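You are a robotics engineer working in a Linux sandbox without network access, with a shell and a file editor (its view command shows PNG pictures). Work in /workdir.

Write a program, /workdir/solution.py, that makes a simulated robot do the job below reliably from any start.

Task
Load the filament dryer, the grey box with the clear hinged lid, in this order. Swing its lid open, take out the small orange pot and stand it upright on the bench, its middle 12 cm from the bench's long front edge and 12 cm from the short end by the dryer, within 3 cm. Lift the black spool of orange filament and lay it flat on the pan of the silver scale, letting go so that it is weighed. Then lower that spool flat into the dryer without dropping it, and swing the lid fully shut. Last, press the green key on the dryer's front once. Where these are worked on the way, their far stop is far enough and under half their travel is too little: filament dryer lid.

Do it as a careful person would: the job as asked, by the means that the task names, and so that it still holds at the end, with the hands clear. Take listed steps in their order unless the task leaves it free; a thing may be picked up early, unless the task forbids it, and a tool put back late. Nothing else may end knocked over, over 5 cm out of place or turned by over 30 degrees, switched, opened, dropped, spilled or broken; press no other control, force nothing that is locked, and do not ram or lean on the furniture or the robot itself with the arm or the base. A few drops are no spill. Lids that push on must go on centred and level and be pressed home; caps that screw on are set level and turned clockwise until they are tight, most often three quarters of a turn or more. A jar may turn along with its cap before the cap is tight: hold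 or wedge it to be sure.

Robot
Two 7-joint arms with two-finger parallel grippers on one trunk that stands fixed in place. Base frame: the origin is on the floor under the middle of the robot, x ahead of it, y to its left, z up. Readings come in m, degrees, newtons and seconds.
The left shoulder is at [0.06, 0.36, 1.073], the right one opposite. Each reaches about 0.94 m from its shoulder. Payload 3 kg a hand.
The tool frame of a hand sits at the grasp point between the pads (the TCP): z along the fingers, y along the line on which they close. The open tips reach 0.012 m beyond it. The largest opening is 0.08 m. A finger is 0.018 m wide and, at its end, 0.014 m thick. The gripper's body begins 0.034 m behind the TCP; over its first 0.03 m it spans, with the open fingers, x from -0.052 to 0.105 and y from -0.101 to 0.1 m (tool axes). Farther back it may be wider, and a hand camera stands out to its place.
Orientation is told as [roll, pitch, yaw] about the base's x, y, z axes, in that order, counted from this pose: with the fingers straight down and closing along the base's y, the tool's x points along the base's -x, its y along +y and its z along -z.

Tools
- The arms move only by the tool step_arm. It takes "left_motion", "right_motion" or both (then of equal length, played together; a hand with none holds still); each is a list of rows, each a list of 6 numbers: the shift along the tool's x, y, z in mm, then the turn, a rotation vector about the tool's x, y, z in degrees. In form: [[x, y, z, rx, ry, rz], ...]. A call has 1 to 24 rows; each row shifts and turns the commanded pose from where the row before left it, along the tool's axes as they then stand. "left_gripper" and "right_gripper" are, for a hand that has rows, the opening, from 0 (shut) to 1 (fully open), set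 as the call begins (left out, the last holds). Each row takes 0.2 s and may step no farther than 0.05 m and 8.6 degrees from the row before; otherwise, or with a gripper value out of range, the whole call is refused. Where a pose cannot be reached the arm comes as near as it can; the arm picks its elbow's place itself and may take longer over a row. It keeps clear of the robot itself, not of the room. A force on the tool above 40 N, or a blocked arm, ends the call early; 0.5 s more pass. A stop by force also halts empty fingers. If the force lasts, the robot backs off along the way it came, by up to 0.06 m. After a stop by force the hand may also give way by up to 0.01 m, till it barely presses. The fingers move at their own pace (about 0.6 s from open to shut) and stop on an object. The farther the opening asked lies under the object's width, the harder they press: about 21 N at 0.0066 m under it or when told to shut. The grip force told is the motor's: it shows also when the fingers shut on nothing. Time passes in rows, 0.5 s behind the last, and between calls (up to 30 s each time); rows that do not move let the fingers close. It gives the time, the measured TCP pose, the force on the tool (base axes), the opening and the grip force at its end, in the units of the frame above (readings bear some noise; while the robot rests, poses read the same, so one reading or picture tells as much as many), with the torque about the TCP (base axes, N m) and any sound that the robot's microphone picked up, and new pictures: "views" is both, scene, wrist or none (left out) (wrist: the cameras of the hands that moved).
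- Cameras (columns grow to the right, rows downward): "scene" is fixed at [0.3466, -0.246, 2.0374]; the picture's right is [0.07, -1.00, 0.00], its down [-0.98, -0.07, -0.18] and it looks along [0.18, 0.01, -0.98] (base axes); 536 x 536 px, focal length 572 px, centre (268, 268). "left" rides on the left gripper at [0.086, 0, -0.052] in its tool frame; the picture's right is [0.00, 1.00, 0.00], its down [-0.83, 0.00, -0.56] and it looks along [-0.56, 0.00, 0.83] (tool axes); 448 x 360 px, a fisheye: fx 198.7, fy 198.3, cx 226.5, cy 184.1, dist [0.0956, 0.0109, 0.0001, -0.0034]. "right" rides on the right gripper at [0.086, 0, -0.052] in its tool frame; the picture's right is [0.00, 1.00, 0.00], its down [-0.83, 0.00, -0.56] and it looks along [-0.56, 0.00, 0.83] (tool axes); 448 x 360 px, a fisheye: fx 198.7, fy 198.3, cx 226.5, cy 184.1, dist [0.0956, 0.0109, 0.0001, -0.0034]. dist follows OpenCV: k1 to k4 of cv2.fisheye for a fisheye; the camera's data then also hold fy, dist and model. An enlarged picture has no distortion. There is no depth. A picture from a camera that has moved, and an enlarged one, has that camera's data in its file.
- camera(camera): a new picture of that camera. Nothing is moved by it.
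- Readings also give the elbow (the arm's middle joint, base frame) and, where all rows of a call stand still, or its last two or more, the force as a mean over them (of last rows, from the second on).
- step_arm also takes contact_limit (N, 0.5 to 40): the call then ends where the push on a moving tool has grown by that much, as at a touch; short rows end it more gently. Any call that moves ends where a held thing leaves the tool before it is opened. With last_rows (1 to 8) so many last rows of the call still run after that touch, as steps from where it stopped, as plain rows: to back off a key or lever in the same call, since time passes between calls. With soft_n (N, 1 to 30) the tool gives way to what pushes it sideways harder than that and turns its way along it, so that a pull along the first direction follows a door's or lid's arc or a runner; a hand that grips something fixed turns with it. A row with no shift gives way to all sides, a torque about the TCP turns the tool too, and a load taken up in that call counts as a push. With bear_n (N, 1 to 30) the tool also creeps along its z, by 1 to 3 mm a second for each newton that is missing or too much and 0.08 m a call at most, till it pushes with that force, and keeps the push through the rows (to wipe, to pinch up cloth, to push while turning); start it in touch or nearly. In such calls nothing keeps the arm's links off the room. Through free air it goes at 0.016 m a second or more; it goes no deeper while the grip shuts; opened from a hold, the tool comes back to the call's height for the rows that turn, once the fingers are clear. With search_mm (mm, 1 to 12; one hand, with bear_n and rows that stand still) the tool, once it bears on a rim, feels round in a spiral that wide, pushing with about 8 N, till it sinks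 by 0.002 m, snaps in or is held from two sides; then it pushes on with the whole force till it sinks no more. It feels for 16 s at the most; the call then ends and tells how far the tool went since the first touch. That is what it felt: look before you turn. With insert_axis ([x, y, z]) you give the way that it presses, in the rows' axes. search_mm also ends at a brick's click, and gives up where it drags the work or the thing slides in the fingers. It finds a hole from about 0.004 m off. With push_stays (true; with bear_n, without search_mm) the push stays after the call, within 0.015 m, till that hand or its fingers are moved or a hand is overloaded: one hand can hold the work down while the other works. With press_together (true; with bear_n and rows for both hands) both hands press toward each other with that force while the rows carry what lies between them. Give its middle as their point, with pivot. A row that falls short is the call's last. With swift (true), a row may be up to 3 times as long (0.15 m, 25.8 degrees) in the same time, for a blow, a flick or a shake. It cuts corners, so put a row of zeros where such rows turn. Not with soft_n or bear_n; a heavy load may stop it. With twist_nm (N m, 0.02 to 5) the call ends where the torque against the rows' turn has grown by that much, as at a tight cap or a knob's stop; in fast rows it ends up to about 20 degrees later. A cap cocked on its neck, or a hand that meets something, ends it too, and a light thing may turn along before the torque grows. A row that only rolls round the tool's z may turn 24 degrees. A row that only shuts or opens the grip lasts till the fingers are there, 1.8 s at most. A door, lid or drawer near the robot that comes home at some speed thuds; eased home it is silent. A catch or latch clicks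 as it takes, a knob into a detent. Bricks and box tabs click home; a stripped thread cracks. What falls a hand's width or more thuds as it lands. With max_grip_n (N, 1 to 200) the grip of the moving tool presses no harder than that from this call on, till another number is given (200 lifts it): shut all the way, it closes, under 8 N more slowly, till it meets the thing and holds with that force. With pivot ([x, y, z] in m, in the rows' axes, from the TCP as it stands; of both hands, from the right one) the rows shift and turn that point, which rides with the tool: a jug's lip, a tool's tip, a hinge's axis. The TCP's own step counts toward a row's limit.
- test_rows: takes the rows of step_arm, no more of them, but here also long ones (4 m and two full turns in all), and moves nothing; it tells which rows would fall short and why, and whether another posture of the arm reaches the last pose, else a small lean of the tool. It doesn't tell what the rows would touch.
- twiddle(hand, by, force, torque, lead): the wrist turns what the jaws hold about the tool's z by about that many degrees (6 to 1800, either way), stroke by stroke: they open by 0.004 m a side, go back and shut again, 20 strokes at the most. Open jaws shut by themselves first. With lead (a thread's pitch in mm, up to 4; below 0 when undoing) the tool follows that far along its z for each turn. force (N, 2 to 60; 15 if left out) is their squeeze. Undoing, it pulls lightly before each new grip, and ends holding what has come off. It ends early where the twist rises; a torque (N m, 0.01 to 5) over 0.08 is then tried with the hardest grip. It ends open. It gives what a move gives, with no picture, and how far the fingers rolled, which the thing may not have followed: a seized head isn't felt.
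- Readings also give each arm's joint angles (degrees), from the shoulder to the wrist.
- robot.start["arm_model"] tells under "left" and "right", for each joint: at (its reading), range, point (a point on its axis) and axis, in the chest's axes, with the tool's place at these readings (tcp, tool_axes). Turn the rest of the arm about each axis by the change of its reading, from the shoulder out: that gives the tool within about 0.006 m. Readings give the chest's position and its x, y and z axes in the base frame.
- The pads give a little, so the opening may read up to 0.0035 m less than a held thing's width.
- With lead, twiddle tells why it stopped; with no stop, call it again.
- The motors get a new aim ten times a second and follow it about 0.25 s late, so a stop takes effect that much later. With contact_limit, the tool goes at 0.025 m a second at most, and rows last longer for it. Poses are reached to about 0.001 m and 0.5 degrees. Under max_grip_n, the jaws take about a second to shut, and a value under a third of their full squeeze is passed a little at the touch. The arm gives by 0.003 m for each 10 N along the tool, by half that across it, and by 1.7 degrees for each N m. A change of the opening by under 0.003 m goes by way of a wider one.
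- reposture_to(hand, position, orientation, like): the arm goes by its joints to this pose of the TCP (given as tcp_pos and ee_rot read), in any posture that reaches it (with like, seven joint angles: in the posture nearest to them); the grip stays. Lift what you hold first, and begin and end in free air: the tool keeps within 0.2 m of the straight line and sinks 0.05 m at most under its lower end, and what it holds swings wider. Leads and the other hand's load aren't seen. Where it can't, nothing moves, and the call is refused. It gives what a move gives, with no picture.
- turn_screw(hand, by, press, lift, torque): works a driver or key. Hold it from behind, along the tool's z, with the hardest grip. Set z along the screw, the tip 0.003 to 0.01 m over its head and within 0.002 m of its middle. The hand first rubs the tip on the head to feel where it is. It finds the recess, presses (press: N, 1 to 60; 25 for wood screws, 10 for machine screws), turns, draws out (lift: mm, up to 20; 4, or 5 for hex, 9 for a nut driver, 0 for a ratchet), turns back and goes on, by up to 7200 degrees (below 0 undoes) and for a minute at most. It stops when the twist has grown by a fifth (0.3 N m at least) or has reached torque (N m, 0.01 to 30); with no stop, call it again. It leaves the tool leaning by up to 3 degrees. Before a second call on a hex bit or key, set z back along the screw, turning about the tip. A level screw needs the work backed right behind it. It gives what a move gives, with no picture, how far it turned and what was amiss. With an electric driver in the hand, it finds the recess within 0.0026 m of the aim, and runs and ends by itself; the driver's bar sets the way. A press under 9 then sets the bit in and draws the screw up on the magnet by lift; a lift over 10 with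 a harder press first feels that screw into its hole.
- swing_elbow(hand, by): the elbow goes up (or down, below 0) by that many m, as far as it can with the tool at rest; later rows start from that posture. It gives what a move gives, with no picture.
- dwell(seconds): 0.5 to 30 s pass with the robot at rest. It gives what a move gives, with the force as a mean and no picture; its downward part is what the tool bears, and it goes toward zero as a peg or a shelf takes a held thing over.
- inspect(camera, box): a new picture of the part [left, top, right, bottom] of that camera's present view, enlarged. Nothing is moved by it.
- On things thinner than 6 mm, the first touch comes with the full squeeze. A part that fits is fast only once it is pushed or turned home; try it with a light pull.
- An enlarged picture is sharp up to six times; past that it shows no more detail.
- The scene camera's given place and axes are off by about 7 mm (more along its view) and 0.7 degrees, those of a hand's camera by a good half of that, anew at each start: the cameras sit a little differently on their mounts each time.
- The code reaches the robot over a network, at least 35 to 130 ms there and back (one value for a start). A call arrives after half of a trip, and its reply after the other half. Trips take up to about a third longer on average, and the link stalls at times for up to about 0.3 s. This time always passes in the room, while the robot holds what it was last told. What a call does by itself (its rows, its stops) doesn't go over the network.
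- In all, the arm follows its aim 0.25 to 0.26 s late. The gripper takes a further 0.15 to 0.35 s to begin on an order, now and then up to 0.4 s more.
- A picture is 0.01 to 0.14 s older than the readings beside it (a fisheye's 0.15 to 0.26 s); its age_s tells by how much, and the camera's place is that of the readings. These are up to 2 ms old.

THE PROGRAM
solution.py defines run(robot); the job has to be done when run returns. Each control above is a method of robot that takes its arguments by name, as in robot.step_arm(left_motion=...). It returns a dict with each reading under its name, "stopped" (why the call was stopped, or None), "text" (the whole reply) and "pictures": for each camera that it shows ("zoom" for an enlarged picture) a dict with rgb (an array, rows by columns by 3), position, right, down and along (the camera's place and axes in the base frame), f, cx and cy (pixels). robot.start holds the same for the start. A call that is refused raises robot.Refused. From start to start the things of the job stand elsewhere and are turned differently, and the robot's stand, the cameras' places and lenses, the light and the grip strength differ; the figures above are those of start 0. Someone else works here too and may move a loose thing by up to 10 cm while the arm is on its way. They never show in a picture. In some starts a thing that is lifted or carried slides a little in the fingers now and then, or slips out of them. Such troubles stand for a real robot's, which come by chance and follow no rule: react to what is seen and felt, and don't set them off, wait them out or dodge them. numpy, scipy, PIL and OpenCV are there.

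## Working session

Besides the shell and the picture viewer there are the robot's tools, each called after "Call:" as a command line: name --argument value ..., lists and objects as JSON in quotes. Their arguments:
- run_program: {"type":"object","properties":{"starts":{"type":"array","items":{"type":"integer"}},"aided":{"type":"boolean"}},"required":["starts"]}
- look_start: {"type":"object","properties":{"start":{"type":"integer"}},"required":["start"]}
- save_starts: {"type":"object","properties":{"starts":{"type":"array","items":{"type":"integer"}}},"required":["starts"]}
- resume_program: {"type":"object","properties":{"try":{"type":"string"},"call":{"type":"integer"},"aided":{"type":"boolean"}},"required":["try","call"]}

Start 0 reads:
time_s: 0.0
left_tcp_pos: [0.4105, -0.0033, 1.3165]
left_ee_rot: [0.0, 0.0, 0.0]
left_ft_force: [-0.1, 0.9, 0.1]
left_torque: [0.01, -0.06, -0.02]
left_opening: 0.0799
left_finger_force: 0.1
left_joint angles: [38.2, -6.7, 7.2, 89.9, 0.8, 96.8, 45.4]
left_elbow: [0.089, 0.3235, 1.3964]
right_tcp_pos: [0.395, -0.3387, 1.275]
right_ee_rot: [0.0, 0.0, 0.0]
right_ft_force: [-0.4, -0.2, 0.5]
right_torque: [0.02, -0.01, 0.05]
right_opening: 0.0799
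right_finger_force: 0.1
right_joint angles: [1.8, -38.0, 1.2, 124.0, 0.7, 94.0, 2.7]
right_elbow: [-0.0698, -0.3621, 1.3713]
chest position: [-0.0, -0.0001, 1.0732]
chest axes: [[1.0, 0.0002, 0.0], [-0.0002, 1.0, 0.0], [0.0, 0.0, 1.0]]
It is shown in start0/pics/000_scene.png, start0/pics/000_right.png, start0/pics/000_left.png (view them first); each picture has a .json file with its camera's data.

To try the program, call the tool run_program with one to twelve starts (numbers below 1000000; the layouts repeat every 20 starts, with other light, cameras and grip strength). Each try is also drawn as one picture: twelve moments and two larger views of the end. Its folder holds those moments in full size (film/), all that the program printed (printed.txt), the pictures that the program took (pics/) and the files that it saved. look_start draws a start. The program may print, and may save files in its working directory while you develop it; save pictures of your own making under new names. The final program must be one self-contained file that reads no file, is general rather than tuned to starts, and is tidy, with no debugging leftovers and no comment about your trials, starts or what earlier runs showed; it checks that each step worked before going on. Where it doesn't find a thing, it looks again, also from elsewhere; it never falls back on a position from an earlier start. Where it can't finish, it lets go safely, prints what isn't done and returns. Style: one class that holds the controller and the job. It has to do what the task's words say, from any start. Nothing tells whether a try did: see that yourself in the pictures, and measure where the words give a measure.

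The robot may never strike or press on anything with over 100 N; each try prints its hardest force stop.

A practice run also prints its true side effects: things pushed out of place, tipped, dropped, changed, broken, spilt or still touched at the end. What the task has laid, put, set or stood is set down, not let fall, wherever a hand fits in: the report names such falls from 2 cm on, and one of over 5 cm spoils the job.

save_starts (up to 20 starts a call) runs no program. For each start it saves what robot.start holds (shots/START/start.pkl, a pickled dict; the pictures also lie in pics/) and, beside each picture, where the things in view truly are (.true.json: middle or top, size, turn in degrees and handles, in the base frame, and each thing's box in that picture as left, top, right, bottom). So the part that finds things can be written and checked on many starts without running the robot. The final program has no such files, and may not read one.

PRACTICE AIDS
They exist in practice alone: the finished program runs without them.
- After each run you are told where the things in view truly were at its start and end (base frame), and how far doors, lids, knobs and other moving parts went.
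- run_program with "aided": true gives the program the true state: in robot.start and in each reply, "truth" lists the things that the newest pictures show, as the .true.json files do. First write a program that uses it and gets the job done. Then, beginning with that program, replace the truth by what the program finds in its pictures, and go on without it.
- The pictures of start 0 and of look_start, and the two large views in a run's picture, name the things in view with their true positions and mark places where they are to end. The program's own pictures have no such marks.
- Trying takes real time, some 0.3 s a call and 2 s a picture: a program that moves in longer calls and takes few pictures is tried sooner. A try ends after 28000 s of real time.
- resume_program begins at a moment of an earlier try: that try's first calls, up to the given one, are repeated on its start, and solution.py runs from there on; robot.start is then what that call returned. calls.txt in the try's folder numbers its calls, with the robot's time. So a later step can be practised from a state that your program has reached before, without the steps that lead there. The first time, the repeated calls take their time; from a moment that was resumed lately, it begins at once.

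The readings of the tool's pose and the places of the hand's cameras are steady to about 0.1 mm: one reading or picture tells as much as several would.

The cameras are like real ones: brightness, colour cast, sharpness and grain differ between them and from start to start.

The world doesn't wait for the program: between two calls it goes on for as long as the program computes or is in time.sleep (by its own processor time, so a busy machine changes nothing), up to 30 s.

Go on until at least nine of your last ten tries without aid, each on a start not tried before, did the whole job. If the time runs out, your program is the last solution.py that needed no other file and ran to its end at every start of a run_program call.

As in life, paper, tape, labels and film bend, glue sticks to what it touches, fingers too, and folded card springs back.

```bash
cd /workdir; ls -laR . | head -50; cat start0/pics/*.json; nproc; free -g; python3 -c "import cv2, scipy, numpy; print(cv2.__version__, scipy.__version__, numpy.__version__)"
```

```text
.:
total 16
drwxr-xr-x  4 agent agent 4096 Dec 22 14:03 .
drwxr-xr-x 22 root  root  4096 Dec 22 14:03 ..
drwxr-xr-x  2 agent agent 4096 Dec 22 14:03 pics
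drwxr-xr-x  3 agent agent 4096 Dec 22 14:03 start0

./pics:
total 8
drwxr-xr-x 2 agent agent 4096 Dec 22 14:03 .
drwxr-xr-x 4 agent agent 4096 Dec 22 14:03 ..

./start0:
total 12
drwxr-xr-x 3 agent agent 4096 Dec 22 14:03 .
drwxr-xr-x 4 agent agent 4096 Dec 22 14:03 ..
drwxr-xr-x 2 agent agent 4096 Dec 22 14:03 pics

./start0/pics:
total 860
drwxr-xr-x 2 agent agent   4096 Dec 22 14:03 .
drwxr-xr-x 3 agent agent   4096 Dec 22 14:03 ..
-rw-r--r-- 1 agent agent    271 Jan  1  1970 000_left.json
-rw-r--r-- 1 agent agent 221002 Jan  1  1970 000_left.png
-rw-r--r-- 1 agent agent    272 Jan  1  1970 000_right.json
-rw-r--r-- 1 agent agent 224370 Jan  1  1970 000_right.png
-rw-r--r-- 1 agent agent    198 Jan  1  1970 000_scene.json
-rw-r--r-- 1 agent agent 412722 Jan  1  1970 000_scene.png
{"position": [0.3244, -0.0022, 1.3687], "right": [-0.001, 1.0, 0.0001], "down": [0.8274, 0.0008, 0.5616], "along": [0.5616, 0.0007, -0.8274], "f": 198.7, "cx": 226.5, "cy": 184.1, "fy": 198.3, "dist": [0.0956, 0.0109, 0.0001, -0.0034], "model": "fisheye", "age_s": 0.213}{"position": [0.3088, -0.3403, 1.3264], "right": [-0.0018, 1.0, 0.0001], "down": [0.8276, 0.0014, 0.5613], "along": [0.5613, 0.0012, -0.8276], "f": 198.7, "cx": 226.5, "cy": 184.1, "fy": 198.3, "dist": [0.0956, 0.0109, 0.0001, -0.0034], "model": "fisheye", "age_s": 0.251}{"position": [0.3466, -0.246, 2.0374], "right": [0.0665, -0.9978, 0.0], "down": [-0.9809, -0.0654, -0.1833], "along": [0.1829, 0.0122, -0.9831], "f": 571.5, "cx": 268.0, "cy": 268.0, "age_s": 0.113}2
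               total        used        free      shared  buff/cache   available
Mem:               3           0           3           0           0           3
Swap:              0           0           0
4.12.0 1.16.1 2.3.5
```

View /workdir/start0/pics/000_scene.png

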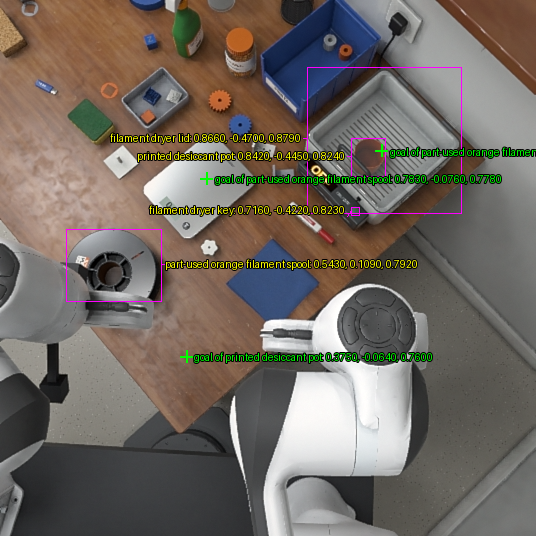

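View /workdir/start0/pics/000_right.png

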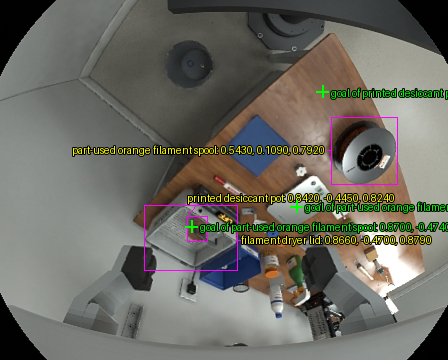

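View /workdir/start0/pics/000_left.png

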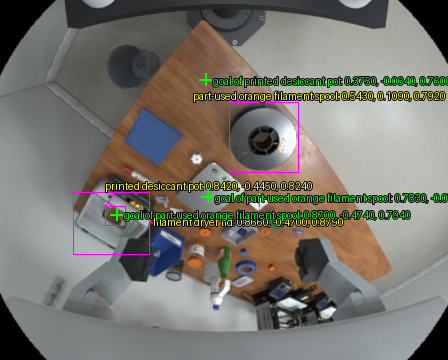

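Call:
save_starts --starts '[0,1,2,3,4,5,6,7,8,9,10,11,12,13,14,15,16,17,18,19]'

```text
shots/0: start.pkl, pics/000_scene.true.json, pics/000_right.true.json, pics/000_left.true.json
shots/1: start.pkl, pics/000_scene.true.json, pics/000_right.true.json, pics/000_left.true.json
shots/2: start.pkl, pics/000_scene.true.json, pics/000_right.true.json, pics/000_left.true.json
shots/3: start.pkl, pics/000_scene.true.json, pics/000_right.true.json, pics/000_left.true.json
shots/4: start.pkl, pics/000_scene.true.json, pics/000_right.true.json, pics/000_left.true.json
shots/5: start.pkl, pics/000_scene.true.json, pics/000_right.true.json, pics/000_left.true.json
shots/6: start.pkl, pics/000_scene.true.json, pics/000_right.true.json, pics/000_left.true.json
shots/7: start.pkl, pics/000_scene.true.json, pics/000_right.true.json, pics/000_left.true.json
shots/8: start.pkl, pics/000_scene.true.json, pics/000_right.true.json, pics/000_left.true.json
shots/9: start.pkl, pics/000_scene.true.json, pics/000_right.true.json, pics/000_left.true.json
shots/10: start.pkl, pics/000_scene.true.json, pics/000_right.true.json, pics/000_left.true.json
shots/11: start.pkl, pics/000_scene.true.json, pics/000_right.true.json, pics/000_left.true.json
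shots/12: start.pkl, pics/000_scene.true.json, pics/000_right.true.json, pics/000_left.true.json
shots/13: start.pkl, pics/000_scene.true.json, pics/000_right.true.json, pics/000_left.true.json
shots/14: start.pkl, pics/000_scene.true.json, pics/000_right.true.json, pics/000_left.true.json
shots/15: start.pkl, pics/000_scene.true.json, pics/000_right.true.json, pics/000_left.true.json
shots/16: start.pkl, pics/000_scene.true.json, pics/000_right.true.json, pics/000_left.true.json
shots/17: start.pkl, pics/000_scene.true.json, pics/000_right.true.json, pics/000_left.true.json
shots/18: start.pkl, pics/000_scene.true.json, pics/000_right.true.json, pics/000_left.true.json
shots/19: start.pkl, pics/000_scene.true.json, pics/000_right.true.json, pics/000_left.true.json
```

```bash
cd /workdir; ls -la shots/0 shots/0/pics; cat shots/0/pics/000_scene.true.json; echo; python3 -c "
import pickle
d=pickle.load(open('shots/0/start.pkl','rb'))
for k,v in d.items():
    if k=='pictures':
        for c,p in v.items(): print(c,{a:(b if a!='rgb' else b.shape) for a,b in p.items()})
    else: print(k,v)
"
```

```text
shots/0:
total 1804
drwxr-xr-x  3 agent agent    4096 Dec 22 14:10 .
drwxr-xr-x 22 agent agent    4096 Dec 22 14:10 ..
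drwxr-xr-x  2 agent agent    4096 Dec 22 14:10 pics
-rw-r--r--  1 agent agent 1834384 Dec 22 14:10 start.pkl

shots/0/pics:
total 872
drwxr-xr-x 2 agent agent   4096 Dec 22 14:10 .
drwxr-xr-x 3 agent agent   4096 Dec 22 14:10 ..
-rw-r--r-- 1 agent agent    271 Jan  1  1970 000_left.json
-rw-r--r-- 1 agent agent 218938 Jan  1  1970 000_left.png
-rw-r--r-- 1 agent agent   1130 Jan  1  1970 000_left.true.json
-rw-r--r-- 1 agent agent    272 Jan  1  1970 000_right.json
-rw-r--r-- 1 agent agent 223298 Jan  1  1970 000_right.png
-rw-r--r-- 1 agent agent   1131 Jan  1  1970 000_right.true.json
-rw-r--r-- 1 agent agent    198 Jan  1  1970 000_scene.json
-rw-r--r-- 1 agent agent 412513 Jan  1  1970 000_scene.png
-rw-r--r-- 1 agent agent   1158 Jan  1  1970 000_scene.true.json
{"time_s": 0.0, "things": [{"name": "filament dryer lid", "centre": [0.866, -0.47, 0.879], "handles": [[0.803, -0.406, 0.91]], "moves": "turns", "axis": [0.71, 0.71, 0.0], "pivot": [0.96, -0.564, 0.866], "now": -0.0, "shut_open": [0.0, 100.0], "box": [307, 67, 461, 213]}, {"name": "printed desiccant pot", "centre": [0.842, -0.445, 0.824], "size": [0.07, 0.068, 0.06], "yaw": -135.0, "tilt": 0, "foot_top_z": [0.794, 0.854], "box": [351, 138, 385, 176]}, {"name": "bench front strip", "top": [0.969, 0.516, 0.76], "size": [1.7, 0.24], "yaw": -135.0}, {"name": "part-used orange filament spool", "centre": [0.543, 0.109, 0.792], "size": [0.2, 0.2, 0.065], "yaw": 171.0, "tilt": 0, "foot_top_z": [0.76, 0.825], "box": [66, 229, 161, 301]}, {"name": "kitchen scale pan", "top": [0.783, -0.076, 0.778], "size": [0.146, 0.14], "yaw": -135.0}, {"name": "filament dryer well", "top": [0.87, -0.474, 0.794], "size": [0.224, 0.224], "yaw": -135.0}, {"name": "filament dryer key", "centre": [0.716, -0.422, 0.823], "handles": [[0.716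, -0.422, 0.826]], "moves": "slides", "axis": [0.0, 0.0, -1.0], "now": -0.0, "shut_open": [0.0, 0.003], "box": [351, 207, 359, 215]}]}
stopped None
text time_s: 0.0
left_tcp_pos: [0.4105, -0.0033, 1.3165]
left_ee_rot: [0.0, 0.0, 0.0]
left_ft_force: [-0.1, 0.9, 0.1]
left_torque: [0.01, -0.06, -0.02]
left_opening: 0.0799
left_finger_force: 0.1
left_joint angles: [38.2, -6.7, 7.2, 89.9, 0.8, 96.8, 45.4]
left_elbow: [0.089, 0.3235, 1.3964]
right_tcp_pos: [0.395, -0.3387, 1.275]
right_ee_rot: [0.0, 0.0, 0.0]
right_ft_force: [-0.4, -0.2, 0.5]
right_torque: [0.02, -0.01, 0.05]
right_opening: 0.0799
right_finger_force: 0.1
right_joint angles: [1.8, -38.0, 1.2, 124.0, 0.7, 94.0, 2.7]
right_elbow: [-0.0698, -0.3621, 1.3713]
chest position: [-0.0, -0.0001, 1.0732]
chest axes: [[1.0, 0.0002, 0.0], [-0.0002, 1.0, 0.0], [0.0, 0.0, 1.0]]
time_s 0.0
left_tcp_pos [0.4105, -0.0033, 1.3165]
left_ee_rot [0.0, 0.0, 0.0]
left_ft_force [-0.1, 0.9, 0.1]
left_torque [0.01, -0.06, -0.02]
left_opening 0.0799
left_finger_force 0.1
left_joint angles [38.2, -6.7, 7.2, 89.9, 0.8, 96.8, 45.4]
left_elbow [0.089, 0.3235, 1.3964]
right_tcp_pos [0.395, -0.3387, 1.275]
right_ee_rot [0.0, 0.0, 0.0]
right_ft_force [-0.4, -0.2, 0.5]
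right_torque [0.02, -0.01, 0.05]
right_opening 0.0799
right_finger_force 0.1
right_joint angles [1.8, -38.0, 1.2, 124.0, 0.7, 94.0, 2.7]
right_elbow [-0.0698, -0.3621, 1.3713]
chest position [-0.0, -0.0001, 1.0732]
chest axes [[1.0, 0.0002, 0.0], [-0.0002, 1.0, 0.0], [0.0, 0.0, 1.0]]
scene {'position': array([ 0.3466, -0.246 ,  2.0374]), 'right': array([ 0.0665, -0.9978,  0.    ]), 'down': array([-0.9809, -0.0654, -0.1833]), 'along': array([ 0.1829,  0.0122, -0.9831]), 'f': 571.5, 'cx': 268.0, 'cy': 268.0, 'age_s': 0.113, 'rgb': (536, 536, 3)}
right {'position': array([ 0.3088, -0.3403,  1.3264]), 'right': array([-1.8e-03,  1.0e+00,  1.0e-04]), 'down': array([0.8276, 0.0014, 0.5613]), 'along': array([ 0.5613,  0.0012, -0.8276]), 'f': 198.7, 'cx': 226.5, 'cy': 184.1, 'fy': 198.3, 'dist': array([ 0.0956,  0.0109,  0.0001, -0.0034]), 'model': 'fisheye', 'age_s': 0.251, 'rgb': (360, 448, 3)}
left {'position': array([ 0.3244, -0.0022,  1.3687]), 'right': array([-1.e-03,  1.e+00,  1.e-04]), 'down': array([8.274e-01, 8.000e-04, 5.616e-01]), 'along': array([ 5.616e-01,  7.000e-04, -8.274e-01]), 'f': 198.7, 'cx': 226.5, 'cy': 184.1, 'fy': 198.3, 'dist': array([ 0.0956,  0.0109,  0.0001, -0.0034]), 'model': 'fisheye', 'age_s': 0.213, 'rgb': (360, 448, 3)}
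arm_model {'left': {'at': [38.16, -6.72, 7.16, 89.89, 0.84, 96.77, 45.38], 'range': [[-164.0, 164.0], [-99.0, 99.0], [-164.0, 164.0], [6.0, 174.0], [-164.0, 164.0], [-33.0, 179.0], [-209.0, 119.0]], 'point': [[0.06, 0.36, 0.0], [0.06, 0.36, 0.0], [0.0309, 0.3828, 0.3138], [0.0885, 0.3245, 0.3234], [0.3487, 0.0592, 0.4506], [0.3487, 0.0592, 0.4506], [0.4105, -0.0034, 0.3436]], 'axis': [[0.0, 0.0, -1.0], [0.6178, 0.7863, 0.0], [0.092, -0.0723, -0.9931], [0.7104, 0.7037, 0.0146], [-0.6976, 0.7067, -0.1179], [0.7117, 0.7025, 0.0], [0.0, 0.0, 1.0]], 'slides': [False, False, False, False, False, False, False], 'tcp': [0.4105, -0.0034, 0.2436], 'tool_axes': [[-1.0, -0.0002, 0.0], [-0.0002, 1.0, 0.0], [0.0, 0.0, -1.0]]}, 'right': {'at': [1.75, -38.02, 1.2, 123.98, 0.74, 94.05, 2.74], 'range': [[-164.0, 164.0], [-99.0, 99.0], [-164.0, 164.0], [6.0, 174.0], [-164.0, 164.0], [-33.0, 179.0], [-209.0, 119.0]], 'point': [[0.06, -0.36, 0.0], [0.06, -0.36, 0.0], [-0.1346, -0.366, 0.2489], [-0.0697, -0.3622, 0.2997], [0.3071, -0.343, 0.409], [0.3071, -0.343, 0.409], [0.395, -0.3388, 0.302]], 'axis': [[0.0, 0.0, 1.0], [-0.0306, 0.9995, 0.0], [-0.6157, -0.0188, 0.7878], [-0.0471, 0.9988, -0.0129], [0.9964, 0.0479, 0.0704], [-0.048, 0.9988, 0.0], [-0.0002, 0.0, -1.0]], 'slides': [False, False, False, False, False, False, False], 'tcp': [0.3949, -0.3388, 0.202], 'tool_axes': [[-1.0, -0.0003, 0.0002], [-0.0003, 1.0, 0.0], [-0.0002, 0.0, -1.0]]}}
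```

```bash
cd /workdir; mkdir -p dev; cat > dev/mont.py <<'E'
import pickle, numpy as np, cv2,sys
for part in range(5):
    ims=[]
    for s in range(part*4,part*4+4):
        d=pickle.load(open(f'shots/{s}/start.pkl','rb'))
        im=np.ascontiguousarray(d['pictures']['scene']['rgb'][:,:,::-1]).copy()
        im=cv2.resize(im,None,fx=1.4,fy=1.4,interpolation=cv2.INTER_CUBIC)
        cv2.putText(im,str(s),(5,25),0,1,(0,255,255),2)
        ims.append(im)
    cv2.imwrite(f'dev/m{part}.png',np.vstack([np.hstack(ims[:2]),np.hstack(ims[2:])]))
E
python3 dev/mont.py
```

```text
(no output)
```

View /workdir/dev/m0.png

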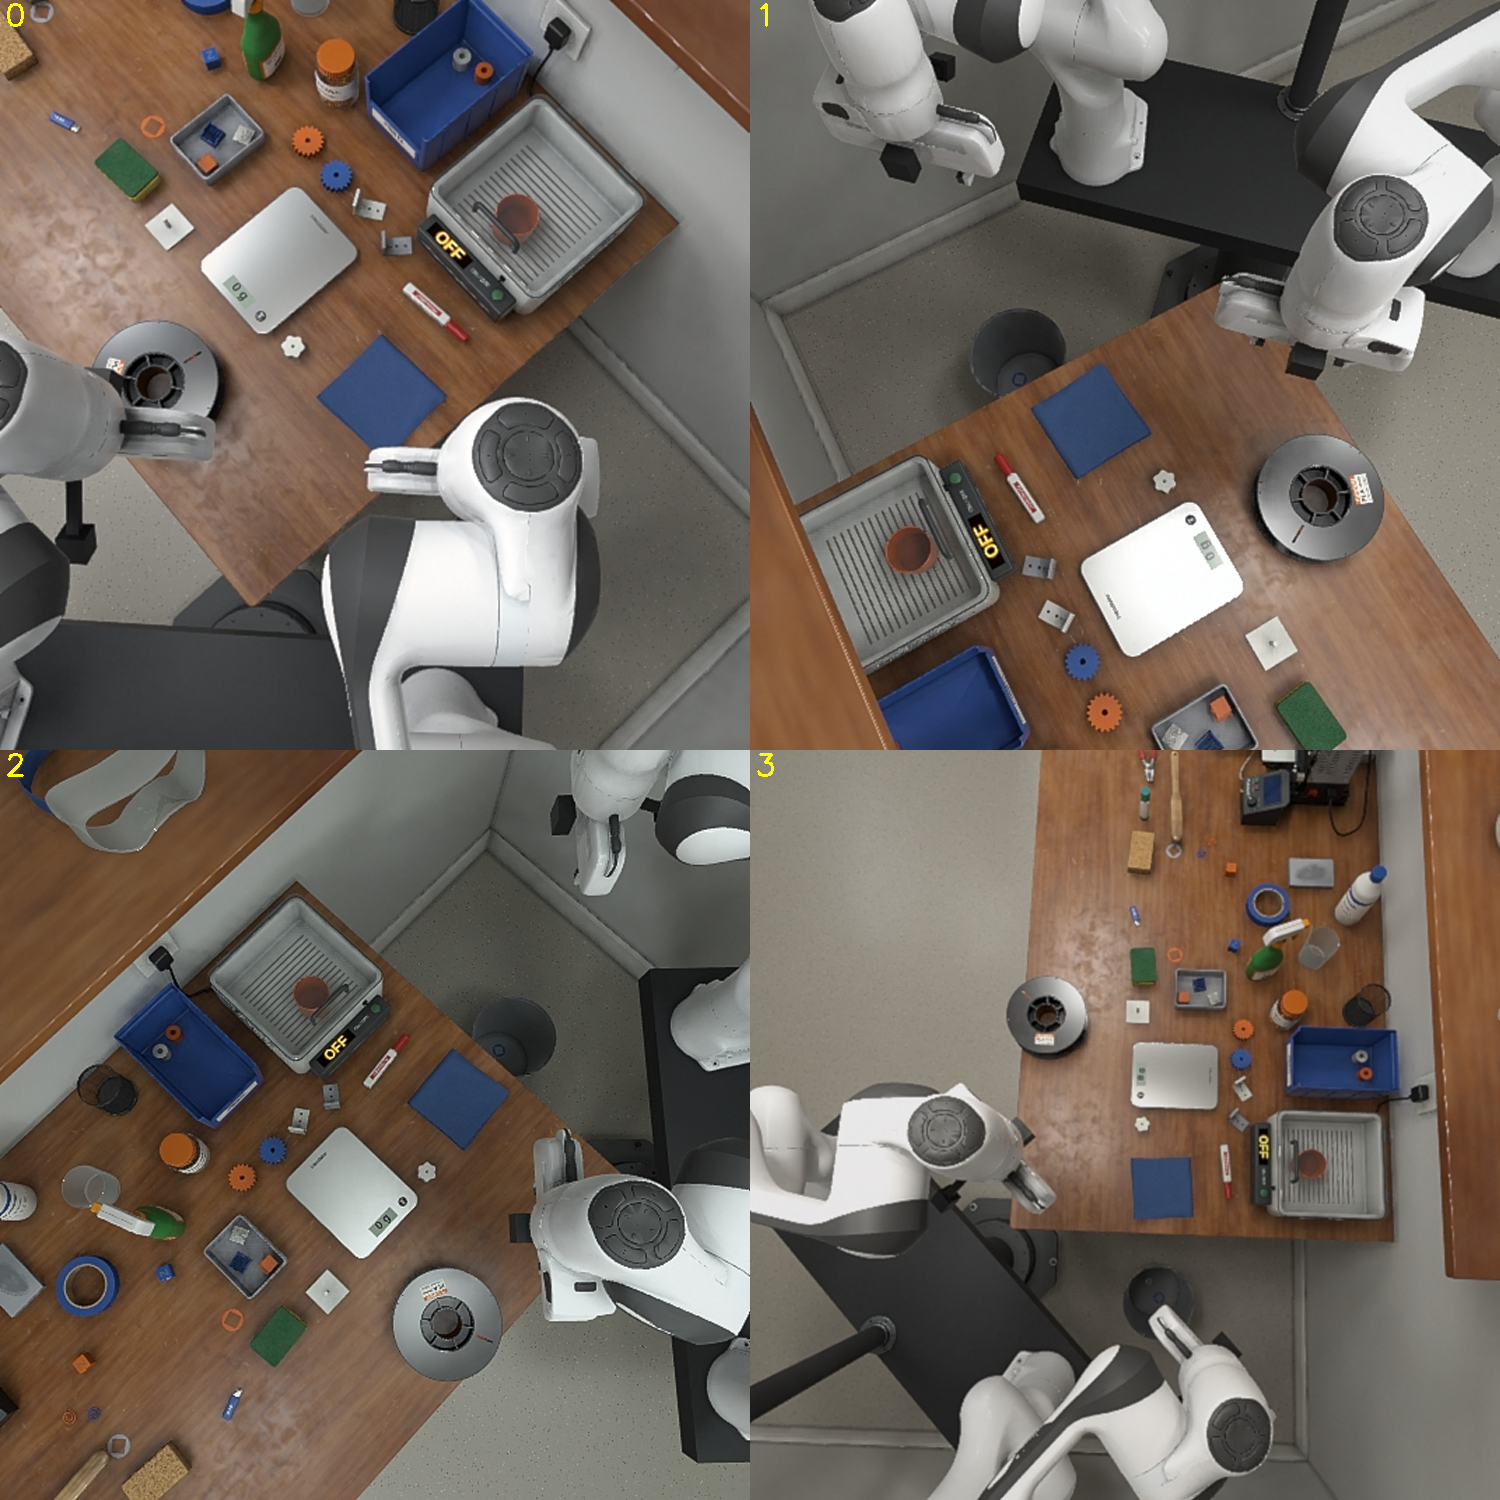

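```bash
cd /workdir; cat > dev/truth.py <<'E'
import pickle, json, numpy as np
for s in range(20):
    d=pickle.load(open(f'shots/{s}/start.pkl','rb'))
    T={}
    for c in ['scene','left','right']:
        for t in json.load(open(f'shots/{s}/pics/000_{c}.true.json'))['things']: T[t['name']]=t
    def g(n,k): return T[n][k] if n in T else None
    print(s,'well',g('filament dryer well','top'),g('filament dryer well','yaw'),'pot',g('printed desiccant pot','centre'),g('printed desiccant pot','yaw'),'spool',g('part-used orange filament spool','centre'),'pan',g('kitchen scale pan','top'),g('kitchen scale pan','yaw'),'strip',g('bench front strip','top'),g('bench front strip','yaw'),g('bench front strip','size'), 'n',len(T))
    print('   L',d['left_tcp_pos'],'R',d['right_tcp_pos'],d['chest position'],d['pictures']['scene']['position'],d['pictures']['scene']['f'])
E
python3 dev/truth.py
```

```text
0 well [0.87, -0.474, 0.794] -135.0 pot [0.842, -0.445, 0.824] -135.0 spool [0.543, 0.109, 0.792] pan [0.783, -0.076, 0.778] -135.0 strip [0.969, 0.516, 0.76] -135.0 [1.7, 0.24] n 7
   L [0.4105, -0.0033, 1.3165] R [0.395, -0.3387, 1.275] [-0.0, -0.0001, 1.0732] [ 0.3466 -0.246   2.0374] 571.5
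1 well [0.905, -0.438, 0.794] -135.0 pot [0.877, -0.41, 0.824] -135.0 spool [0.62, 0.18, 0.792] pan [0.819, -0.041, 0.778] -135.0 strip [1.004, 0.552, 0.76] -135.0 [1.7, 0.24] n 7
   L [0.5579, 0.0447, 1.2447] R [0.4471, -0.4366, 1.2364] [0.0001, -0.0, 1.0731] [ 0.8939 -0.0559  2.0382] 546.7
2 well [0.905, -0.438, 0.794] -135.0 pot [0.877, -0.41, 0.824] -135.0 spool [0.633, 0.22, 0.792] pan [0.819, -0.041, 0.778] -135.0 strip [1.004, 0.552, 0.76] -135.0 [1.7, 0.24] n 7
   L [0.5573, 0.0541, 1.2668] R [0.4674, -0.4704, 1.2351] [0.0001, -0.0001, 1.073] [0.7563 0.058  2.0792] 465.1
3 well [0.905, -0.438, 0.794] -135.0 pot [0.877, -0.41, 0.824] -135.0 spool [0.667, 0.3, 0.792] pan [0.819, -0.041, 0.778] -135.0 strip [1.004, 0.552, 0.76] -135.0 [1.7, 0.24] n 6
   L [0.4105, -0.0065, 1.3093] R [0.4171, -0.4246, 1.2384] [0.0002, 0.0, 1.0732] [ 0.4883 -0.1785  2.1013] 377.8
4 well [0.87, -0.474, 0.794] -135.0 pot [0.842, -0.445, 0.824] -135.0 spool [0.601, 0.157, 0.792] pan [0.783, -0.076, 0.778] -135.0 strip [0.969, 0.516, 0.76] -135.0 [1.7, 0.24] n 7
   L [0.4852, 0.0069, 1.2914] R [0.4707, -0.4882, 1.2362] [0.0001, -0.0, 1.073] [0.4622 0.0087 2.046 ] 590.0
5 well [0.905, -0.438, 0.794] -135.0 pot [0.877, -0.41, 0.824] -135.0 spool [0.708, 0.274, 0.792] pan [0.819, -0.041, 0.778] -135.0 strip [1.004, 0.552, 0.76] -135.0 [1.7, 0.24] n 7
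   L [0.4843, 0.0273, 1.3015] R [0.5141, -0.4132, 1.2312] [0.0002, 0.0001, 1.073] [0.7219 0.2001 2.0673] 451.1
6 well None None pot [0.877, -0.41, 0.824] -135.0 spool [0.584, 0.157, 0.792] pan [0.819, -0.041, 0.778] -135.0 strip [1.004, 0.552, 0.76] -135.0 [1.7, 0.24] n 6
   L [0.5754, 0.0752, 1.2501] R [0.49, -0.4319, 1.3246] [-0.0, 0.0001, 1.073] [ 0.9652 -0.0273  2.0069] 576.5
7 well [0.905, -0.438, 0.794] -135.0 pot [0.877, -0.41, 0.824] -135.0 spool [0.529, 0.109, 0.792] pan [0.819, -0.041, 0.778] -135.0 strip [1.004, 0.552, 0.76] -135.0 [1.7, 0.24] n 7
   L [0.5179, 0.0686, 1.2595] R [0.3745, -0.3822, 1.296] [-0.0001, -0.0001, 1.0731] [0.798  0.0519 2.0203] 548.8
8 well None None pot [0.877, -0.41, 0.824] -135.0 spool [0.637, 0.216, 0.792] pan [0.819, -0.041, 0.778] -135.0 strip [1.004, 0.552, 0.76] -135.0 [1.7, 0.24] n 6
   L [0.5705, 0.0529, 1.2258] R [0.5034, -0.417, 1.2836] [0.0001, 0.0, 1.073] [ 0.6753 -0.0052  2.0747] 396.0
9 well [0.905, -0.509, 0.794] -135.0 pot [0.877, -0.481, 0.824] -135.0 spool [0.705, 0.214, 0.792] pan [0.819, -0.112, 0.778] -135.0 strip [1.004, 0.481, 0.76] -135.0 [1.7, 0.24] n 7
   L [0.5584, 0.0387, 1.2554] R [0.4624, -0.4659, 1.2479] [0.0, -0.0002, 1.0728] [ 0.4893 -0.2463  2.0871] 457.3
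10 well [0.905, -0.438, 0.794] -135.0 pot [0.877, -0.41, 0.824] -135.0 spool [0.682, 0.198, 0.792] pan [0.819, -0.041, 0.778] -135.0 strip [1.004, 0.552, 0.76] -135.0 [1.7, 0.24] n 7
   L [0.4792, 0.0756, 1.2632] R [0.4242, -0.3323, 1.2754] [-0.0001, -0.0, 1.0729] [0.7433 0.1401 2.0467] 506.3
11 well [0.87, -0.474, 0.794] -135.0 pot [0.841, -0.445, 0.824] -135.0 spool [0.565, 0.172, 0.792] pan [0.783, -0.076, 0.778] -135.0 strip [0.969, 0.516, 0.76] -135.0 [1.7, 0.24] n 7
   L [0.5599, -0.0094, 1.2311] R [0.3878, -0.4294, 1.2869] [0.0, 0.0002, 1.073] [0.7737 0.1394 2.0164] 465.6
12 well [0.905, -0.438, 0.794] -135.0 pot [0.877, -0.41, 0.824] -135.0 spool [0.713, 0.282, 0.792] pan [0.819, -0.041, 0.778] -135.0 strip [1.004, 0.552, 0.76] -135.0 [1.7, 0.24] n 7
   L [0.6087, 0.0467, 1.2255] R [0.5152, -0.4309, 1.2526] [0.0002, 0.0002, 1.0731] [ 0.521  -0.0668  2.0921] 464.0
13 well [0.905, -0.438, 0.794] -135.0 pot [0.877, -0.41, 0.824] -135.0 spool [0.604, 0.195, 0.792] pan [0.819, -0.041, 0.778] -135.0 strip [1.004, 0.552, 0.76] -135.0 [1.7, 0.24] n 7
   L [0.4104, -0.0174, 1.3122] R [0.4804, -0.4331, 1.3226] [0.0001, 0.0, 1.073] [0.7879 0.0833 2.0348] 515.5
14 well [0.905, -0.438, 0.794] -135.0 pot [0.877, -0.41, 0.824] -135.0 spool [0.758, 0.337, 0.792] pan [0.819, -0.041, 0.778] -135.0 strip [1.004, 0.552, 0.76] -135.0 [1.7, 0.24] n 6
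   L [0.4847, 0.0197, 1.2837] R [0.4588, -0.3312, 1.3231] [-0.0, 0.0001, 1.073] [0.8559 0.219  2.0835] 427.9
15 well [0.87, -0.474, 0.794] -135.0 pot [0.841, -0.445, 0.824] -135.0 spool [0.604, 0.206, 0.792] pan [0.783, -0.076, 0.778] -135.0 strip [0.969, 0.516, 0.76] -135.0 [1.7, 0.24] n 7
   L [0.5309, -0.0426, 1.2656] R [0.4201, -0.4941, 1.3252] [-0.0001, -0.0, 1.0729] [0.8016 0.0939 2.053 ] 466.6
16 well [0.905, -0.438, 0.794] -135.0 pot [0.877, -0.41, 0.824] -135.0 spool [0.552, 0.143, 0.792] pan [0.819, -0.041, 0.778] -135.0 strip [1.004, 0.552, 0.76] -135.0 [1.7, 0.24] n 7
   L [0.5594, -0.002, 1.2472] R [0.3454, -0.3932, 1.2814] [0.0001, -0.0002, 1.0732] [0.726  0.2638 2.3329] 628.3
17 well [0.905, -0.438, 0.794] -135.0 pot [0.877, -0.41, 0.824] -135.0 spool [0.59, 0.161, 0.792] pan [0.819, -0.041, 0.778] -135.0 strip [1.004, 0.552, 0.76] -135.0 [1.7, 0.24] n 7
   L [0.5595, 0.005, 1.2393] R [0.3961, -0.3284, 1.2971] [0.0002, 0.0, 1.073] [ 0.6702 -0.0235  2.0646] 478.0
18 well [0.905, -0.438, 0.794] -135.0 pot [0.877, -0.41, 0.824] -135.0 spool [0.53, 0.088, 0.792] pan [0.819, -0.041, 0.778] -135.0 strip [1.004, 0.552, 0.76] -135.0 [1.7, 0.24] n 7
   L [0.5417, 0.0595, 1.2421] R [0.461, -0.4091, 1.2861] [0.0001, -0.0, 1.073] [0.8268 0.1176 2.0077] 567.2
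19 well [0.905, -0.438, 0.794] -135.0 pot [0.877, -0.41, 0.824] -135.0 spool [0.74, 0.267, 0.792] pan [0.819, -0.041, 0.778] -135.0 strip [1.004, 0.552, 0.76] -135.0 [1.7, 0.24] n 6
   L [0.48, 0.0709, 1.268] R [0.4833, -0.4693, 1.2492] [-0.0001, 0.0, 1.0729] [0.9072 0.198  2.0204] 430.9
```

View /workdir/dev/m1.png

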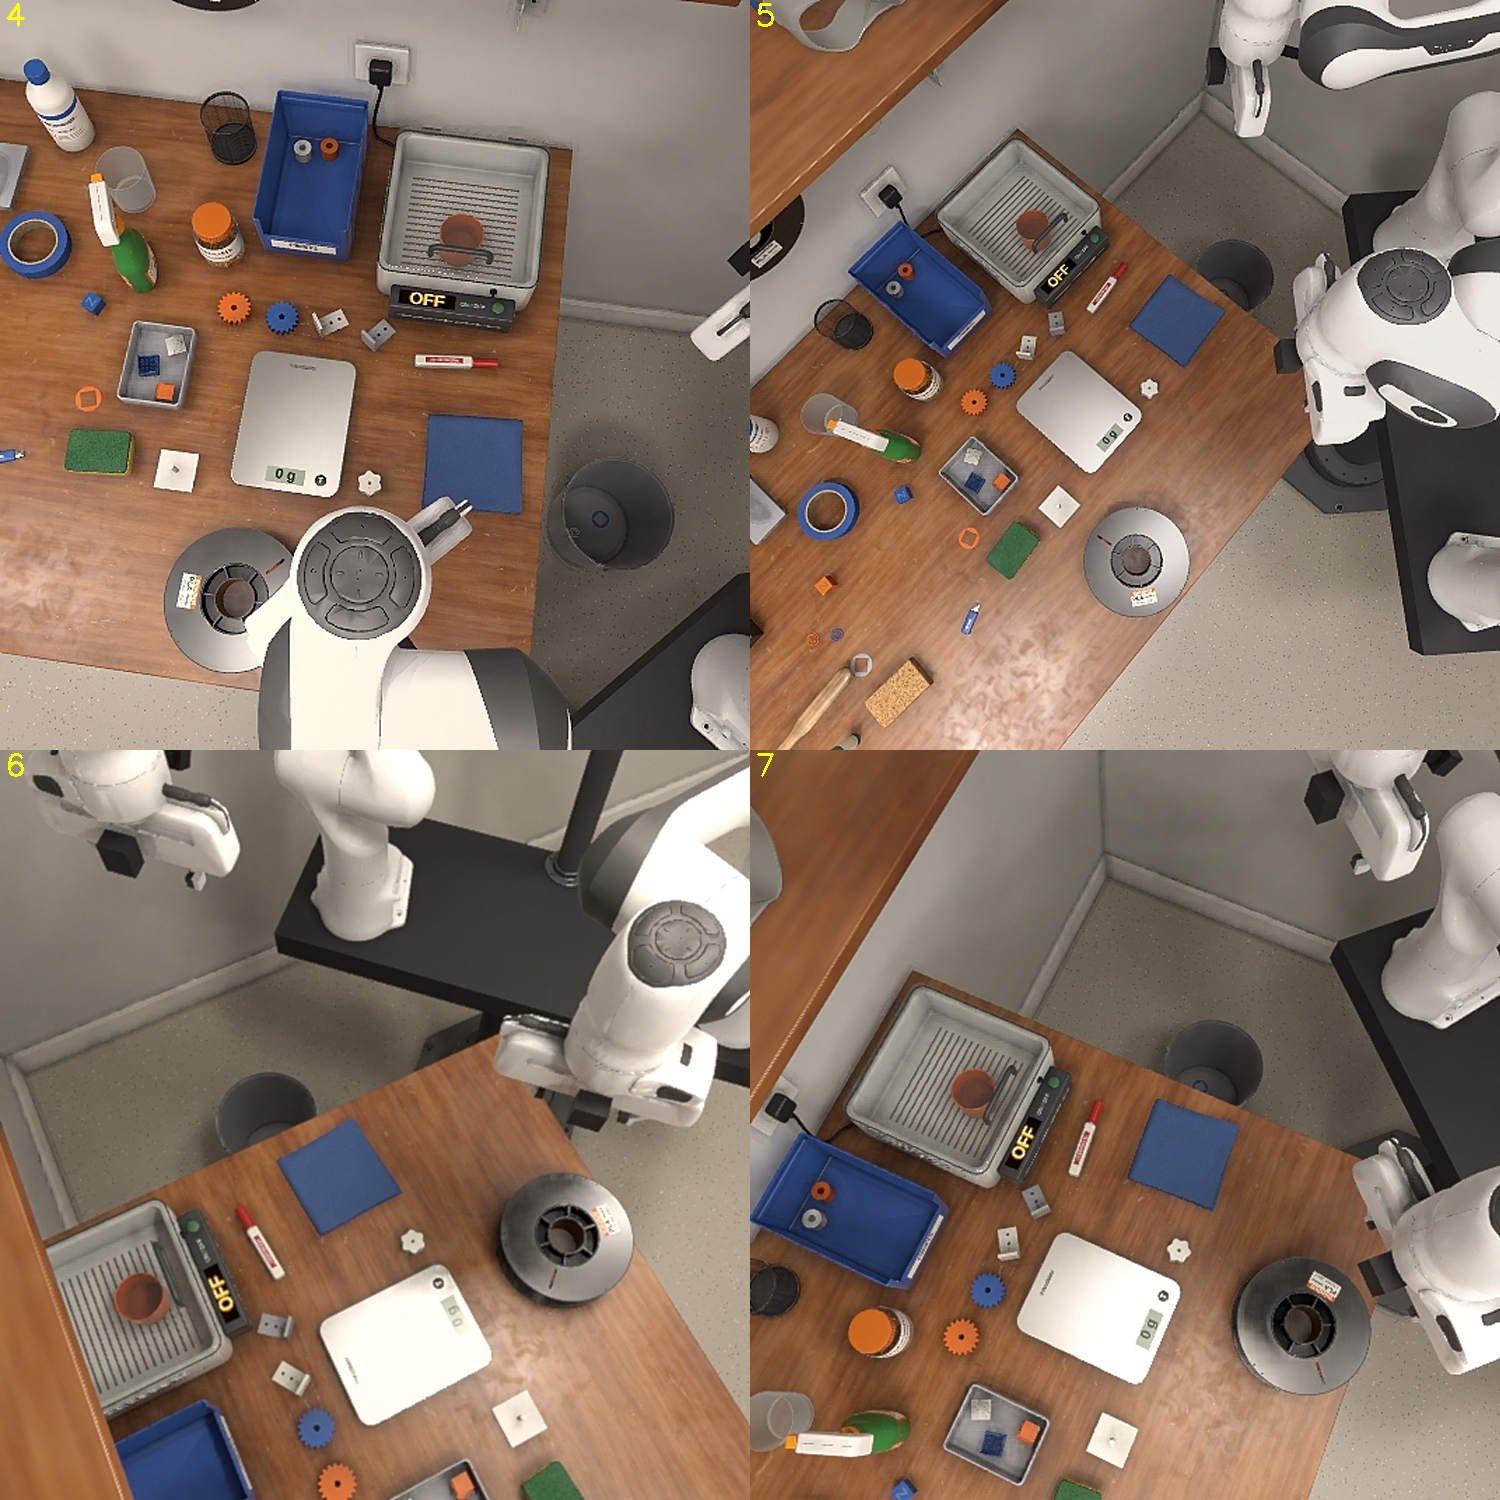

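View /workdir/dev/m3.png

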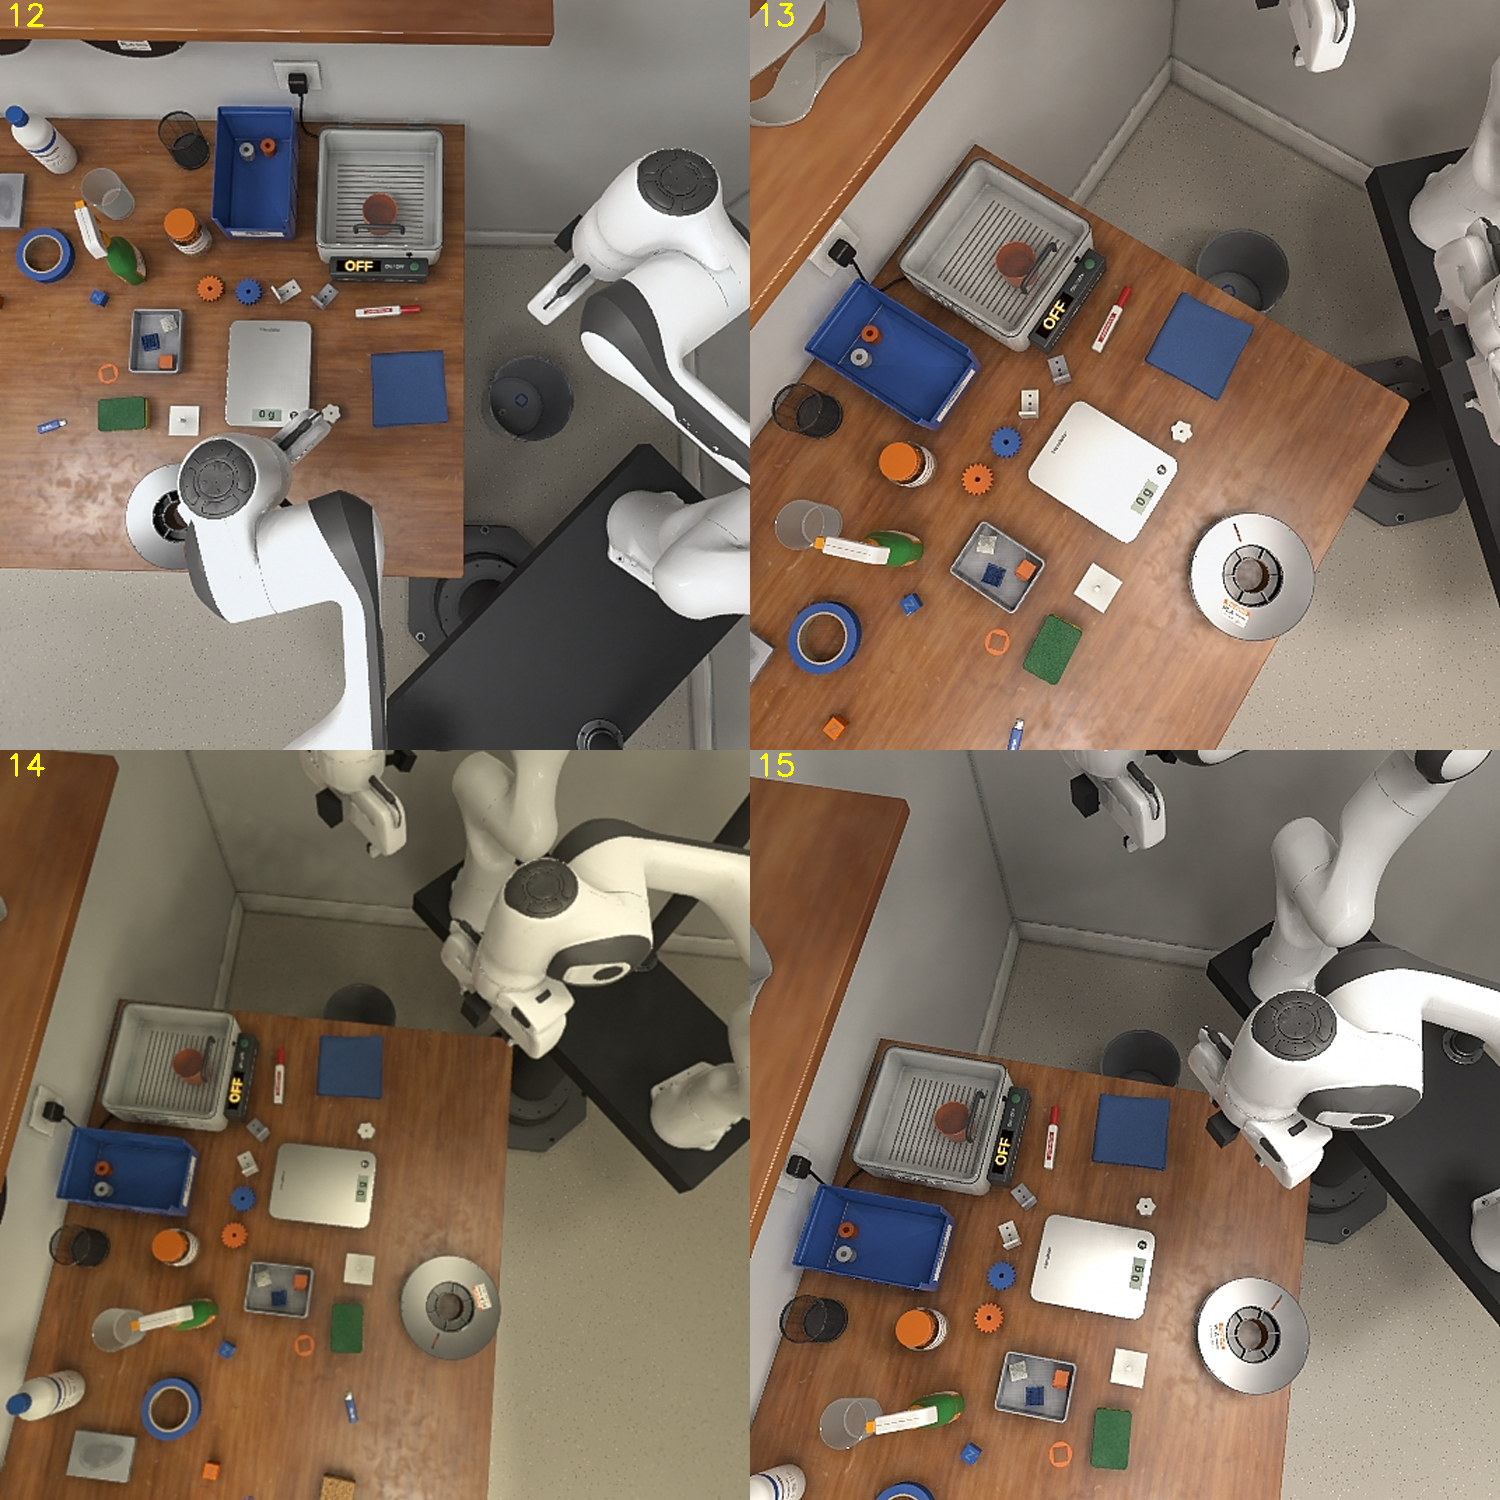

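```bash
cd /workdir; cat > dev/lib.py <<'E'
import numpy as np, cv2, json, pickle
from scipy.spatial.transform import Rotation as Rot
R0=np.diag([-1.,1.,-1.])
def rot_of(rpy): return Rot.from_euler('xyz',rpy,degrees=True).as_matrix()@R0
def rpy_of(R): return Rot.from_matrix(R@R0.T).as_euler('xyz',degrees=True)
def Rz(a): return Rot.from_euler('z',a,degrees=True).as_matrix()
def Ry(a): return Rot.from_euler('y',a,degrees=True).as_matrix()
def Rx(a): return Rot.from_euler('x',a,degrees=True).as_matrix()
def project(pic,P):
    P=np.atleast_2d(P)-np.array(pic['position'])
    x=P@np.array(pic['right']);y=P@np.array(pic['down']);z=P@np.array(pic['along'])
    if pic.get('model')=='fisheye':
        r=np.hypot(x,y)+1e-12; th=np.arctan2(r,z);k=pic['dist']
        d=th*(1+k[0]*th**2+k[1]*th**4+k[2]*th**6+k[3]*th**8)
        return np.stack([pic['cx']+pic['f']*d*x/r,pic['cy']+pic['fy']*d*y/r],-1)
    return np.stack([pic['cx']+pic['f']*x/z,pic['cy']+pic['f']*y/z],-1)
class Dev:
    def __init__(s,robot):
        s.r=robot; s.last=robot.start
    def pose(s,h): return np.array(s.last[h+'_tcp_pos']),rot_of(s.last[h+'_ee_rot'])
    def rows(s,p0,R0_,p1,R1,step=0.04,ang=7):
        rv=Rot.from_matrix(R0_.T@R1).as_rotvec()
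        n=max(1,int(np.ceil(max(np.linalg.norm(p1-p0)/step,np.degrees(np.linalg.norm(rv))/ang))))
        out=[];R=R0_
        for i in range(n):
            out.append([*(R.T@(p1-p0)/n*1000),*np.degrees(rv/n)])
            R=R@Rot.from_rotvec(rv/n).as_matrix()
        return [[float(v) for v in r] for r in out]
    def move(s,h,p,R=None,step=0.04,ang=7,grip=None,**kw):
        p0,Rc=s.pose(h)
        if R is None:R=Rc
        rows=s.rows(p0,Rc,np.array(p,float),R,step,ang)
        if grip is not None: kw[h+'_gripper']=grip
        for i in range(0,len(rows),24):
            s.last=s.r.step_arm(**{h+'_motion':rows[i:i+24]},**kw)
            if s.last['stopped']: break
        s.show(h,p)
        return s.last
    def show(s,h,p=None):
        l=s.last
        print(h,'t',l['time_s'],'aim',None if p is None else np.round(p,4),'at',l[h+'_tcp_pos'],l[h+'_ee_rot'],'F',l[h+'_ft_force'],'T',l[h+'_torque'],'op',l[h+'_opening'],l[h+'_finger_force'],'q',l[h+'_joint angles'],'stop',l['stopped'])
    def grip(s,h,g,n=1,**kw):
        s.last=s.r.step_arm(**{h+'_motion':[[0]*6]*n,h+'_gripper':g},**kw); s.show(h); return s.last
    def zoom(s,cam,P,half):
        pic=s.r.camera(camera=cam)['pictures'][cam]
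        u,v=project(pic,P)[0]
        return s.r.inspect(camera=cam,box=[int(u-half),int(v-half),int(u+half),int(v+half)])
E
cat > dev/e1.py <<'E'
def run(robot):
    d=Dev(robot)
    T={t['name']:t for t in robot.start['truth']}
    sp=np.array(T['part-used orange filament spool']['centre'])
    d.move('left',sp+[0.0,0,0.15],R0)
    print(d.last['text'])
    r=robot.camera(camera='left'); print(r.keys()); print(r['text'])
    r=d.zoom('left',sp+[0,0,0.03],70); print(r['text']); print({k:v for k,v in r['pictures']['zoom'].items() if k!='rgb'},r['pictures']['zoom']['rgb'].shape)
    d.move('left',sp+[0.08,0,0.2],Ry(30)@R0)
    r=d.zoom('left',sp+[0,0,0.03],60)
    d.move('left',[0.4,0.45,1.15],R0)
    well=np.array([0.905,-0.438,0.85])
    d.zoom('scene',well,80)
    d.zoom('scene',sp,50)
    d.move('right',[0.68,-0.3,1.0],Rz(-30)@Ry(-15)@R0)
    d.zoom('right',well,100)
    d.move('right',[0.78,-0.38,1.05],Ry(-10)@R0)
    d.zoom('right',well,100)
    d.move('right',[0.62,-0.2,0.92],Rz(-45)@Ry(-40)@R0)
    d.zoom('right',well,100)
E
cat dev/lib.py dev/e1.py > solution.py
```

```text
(no output)
```

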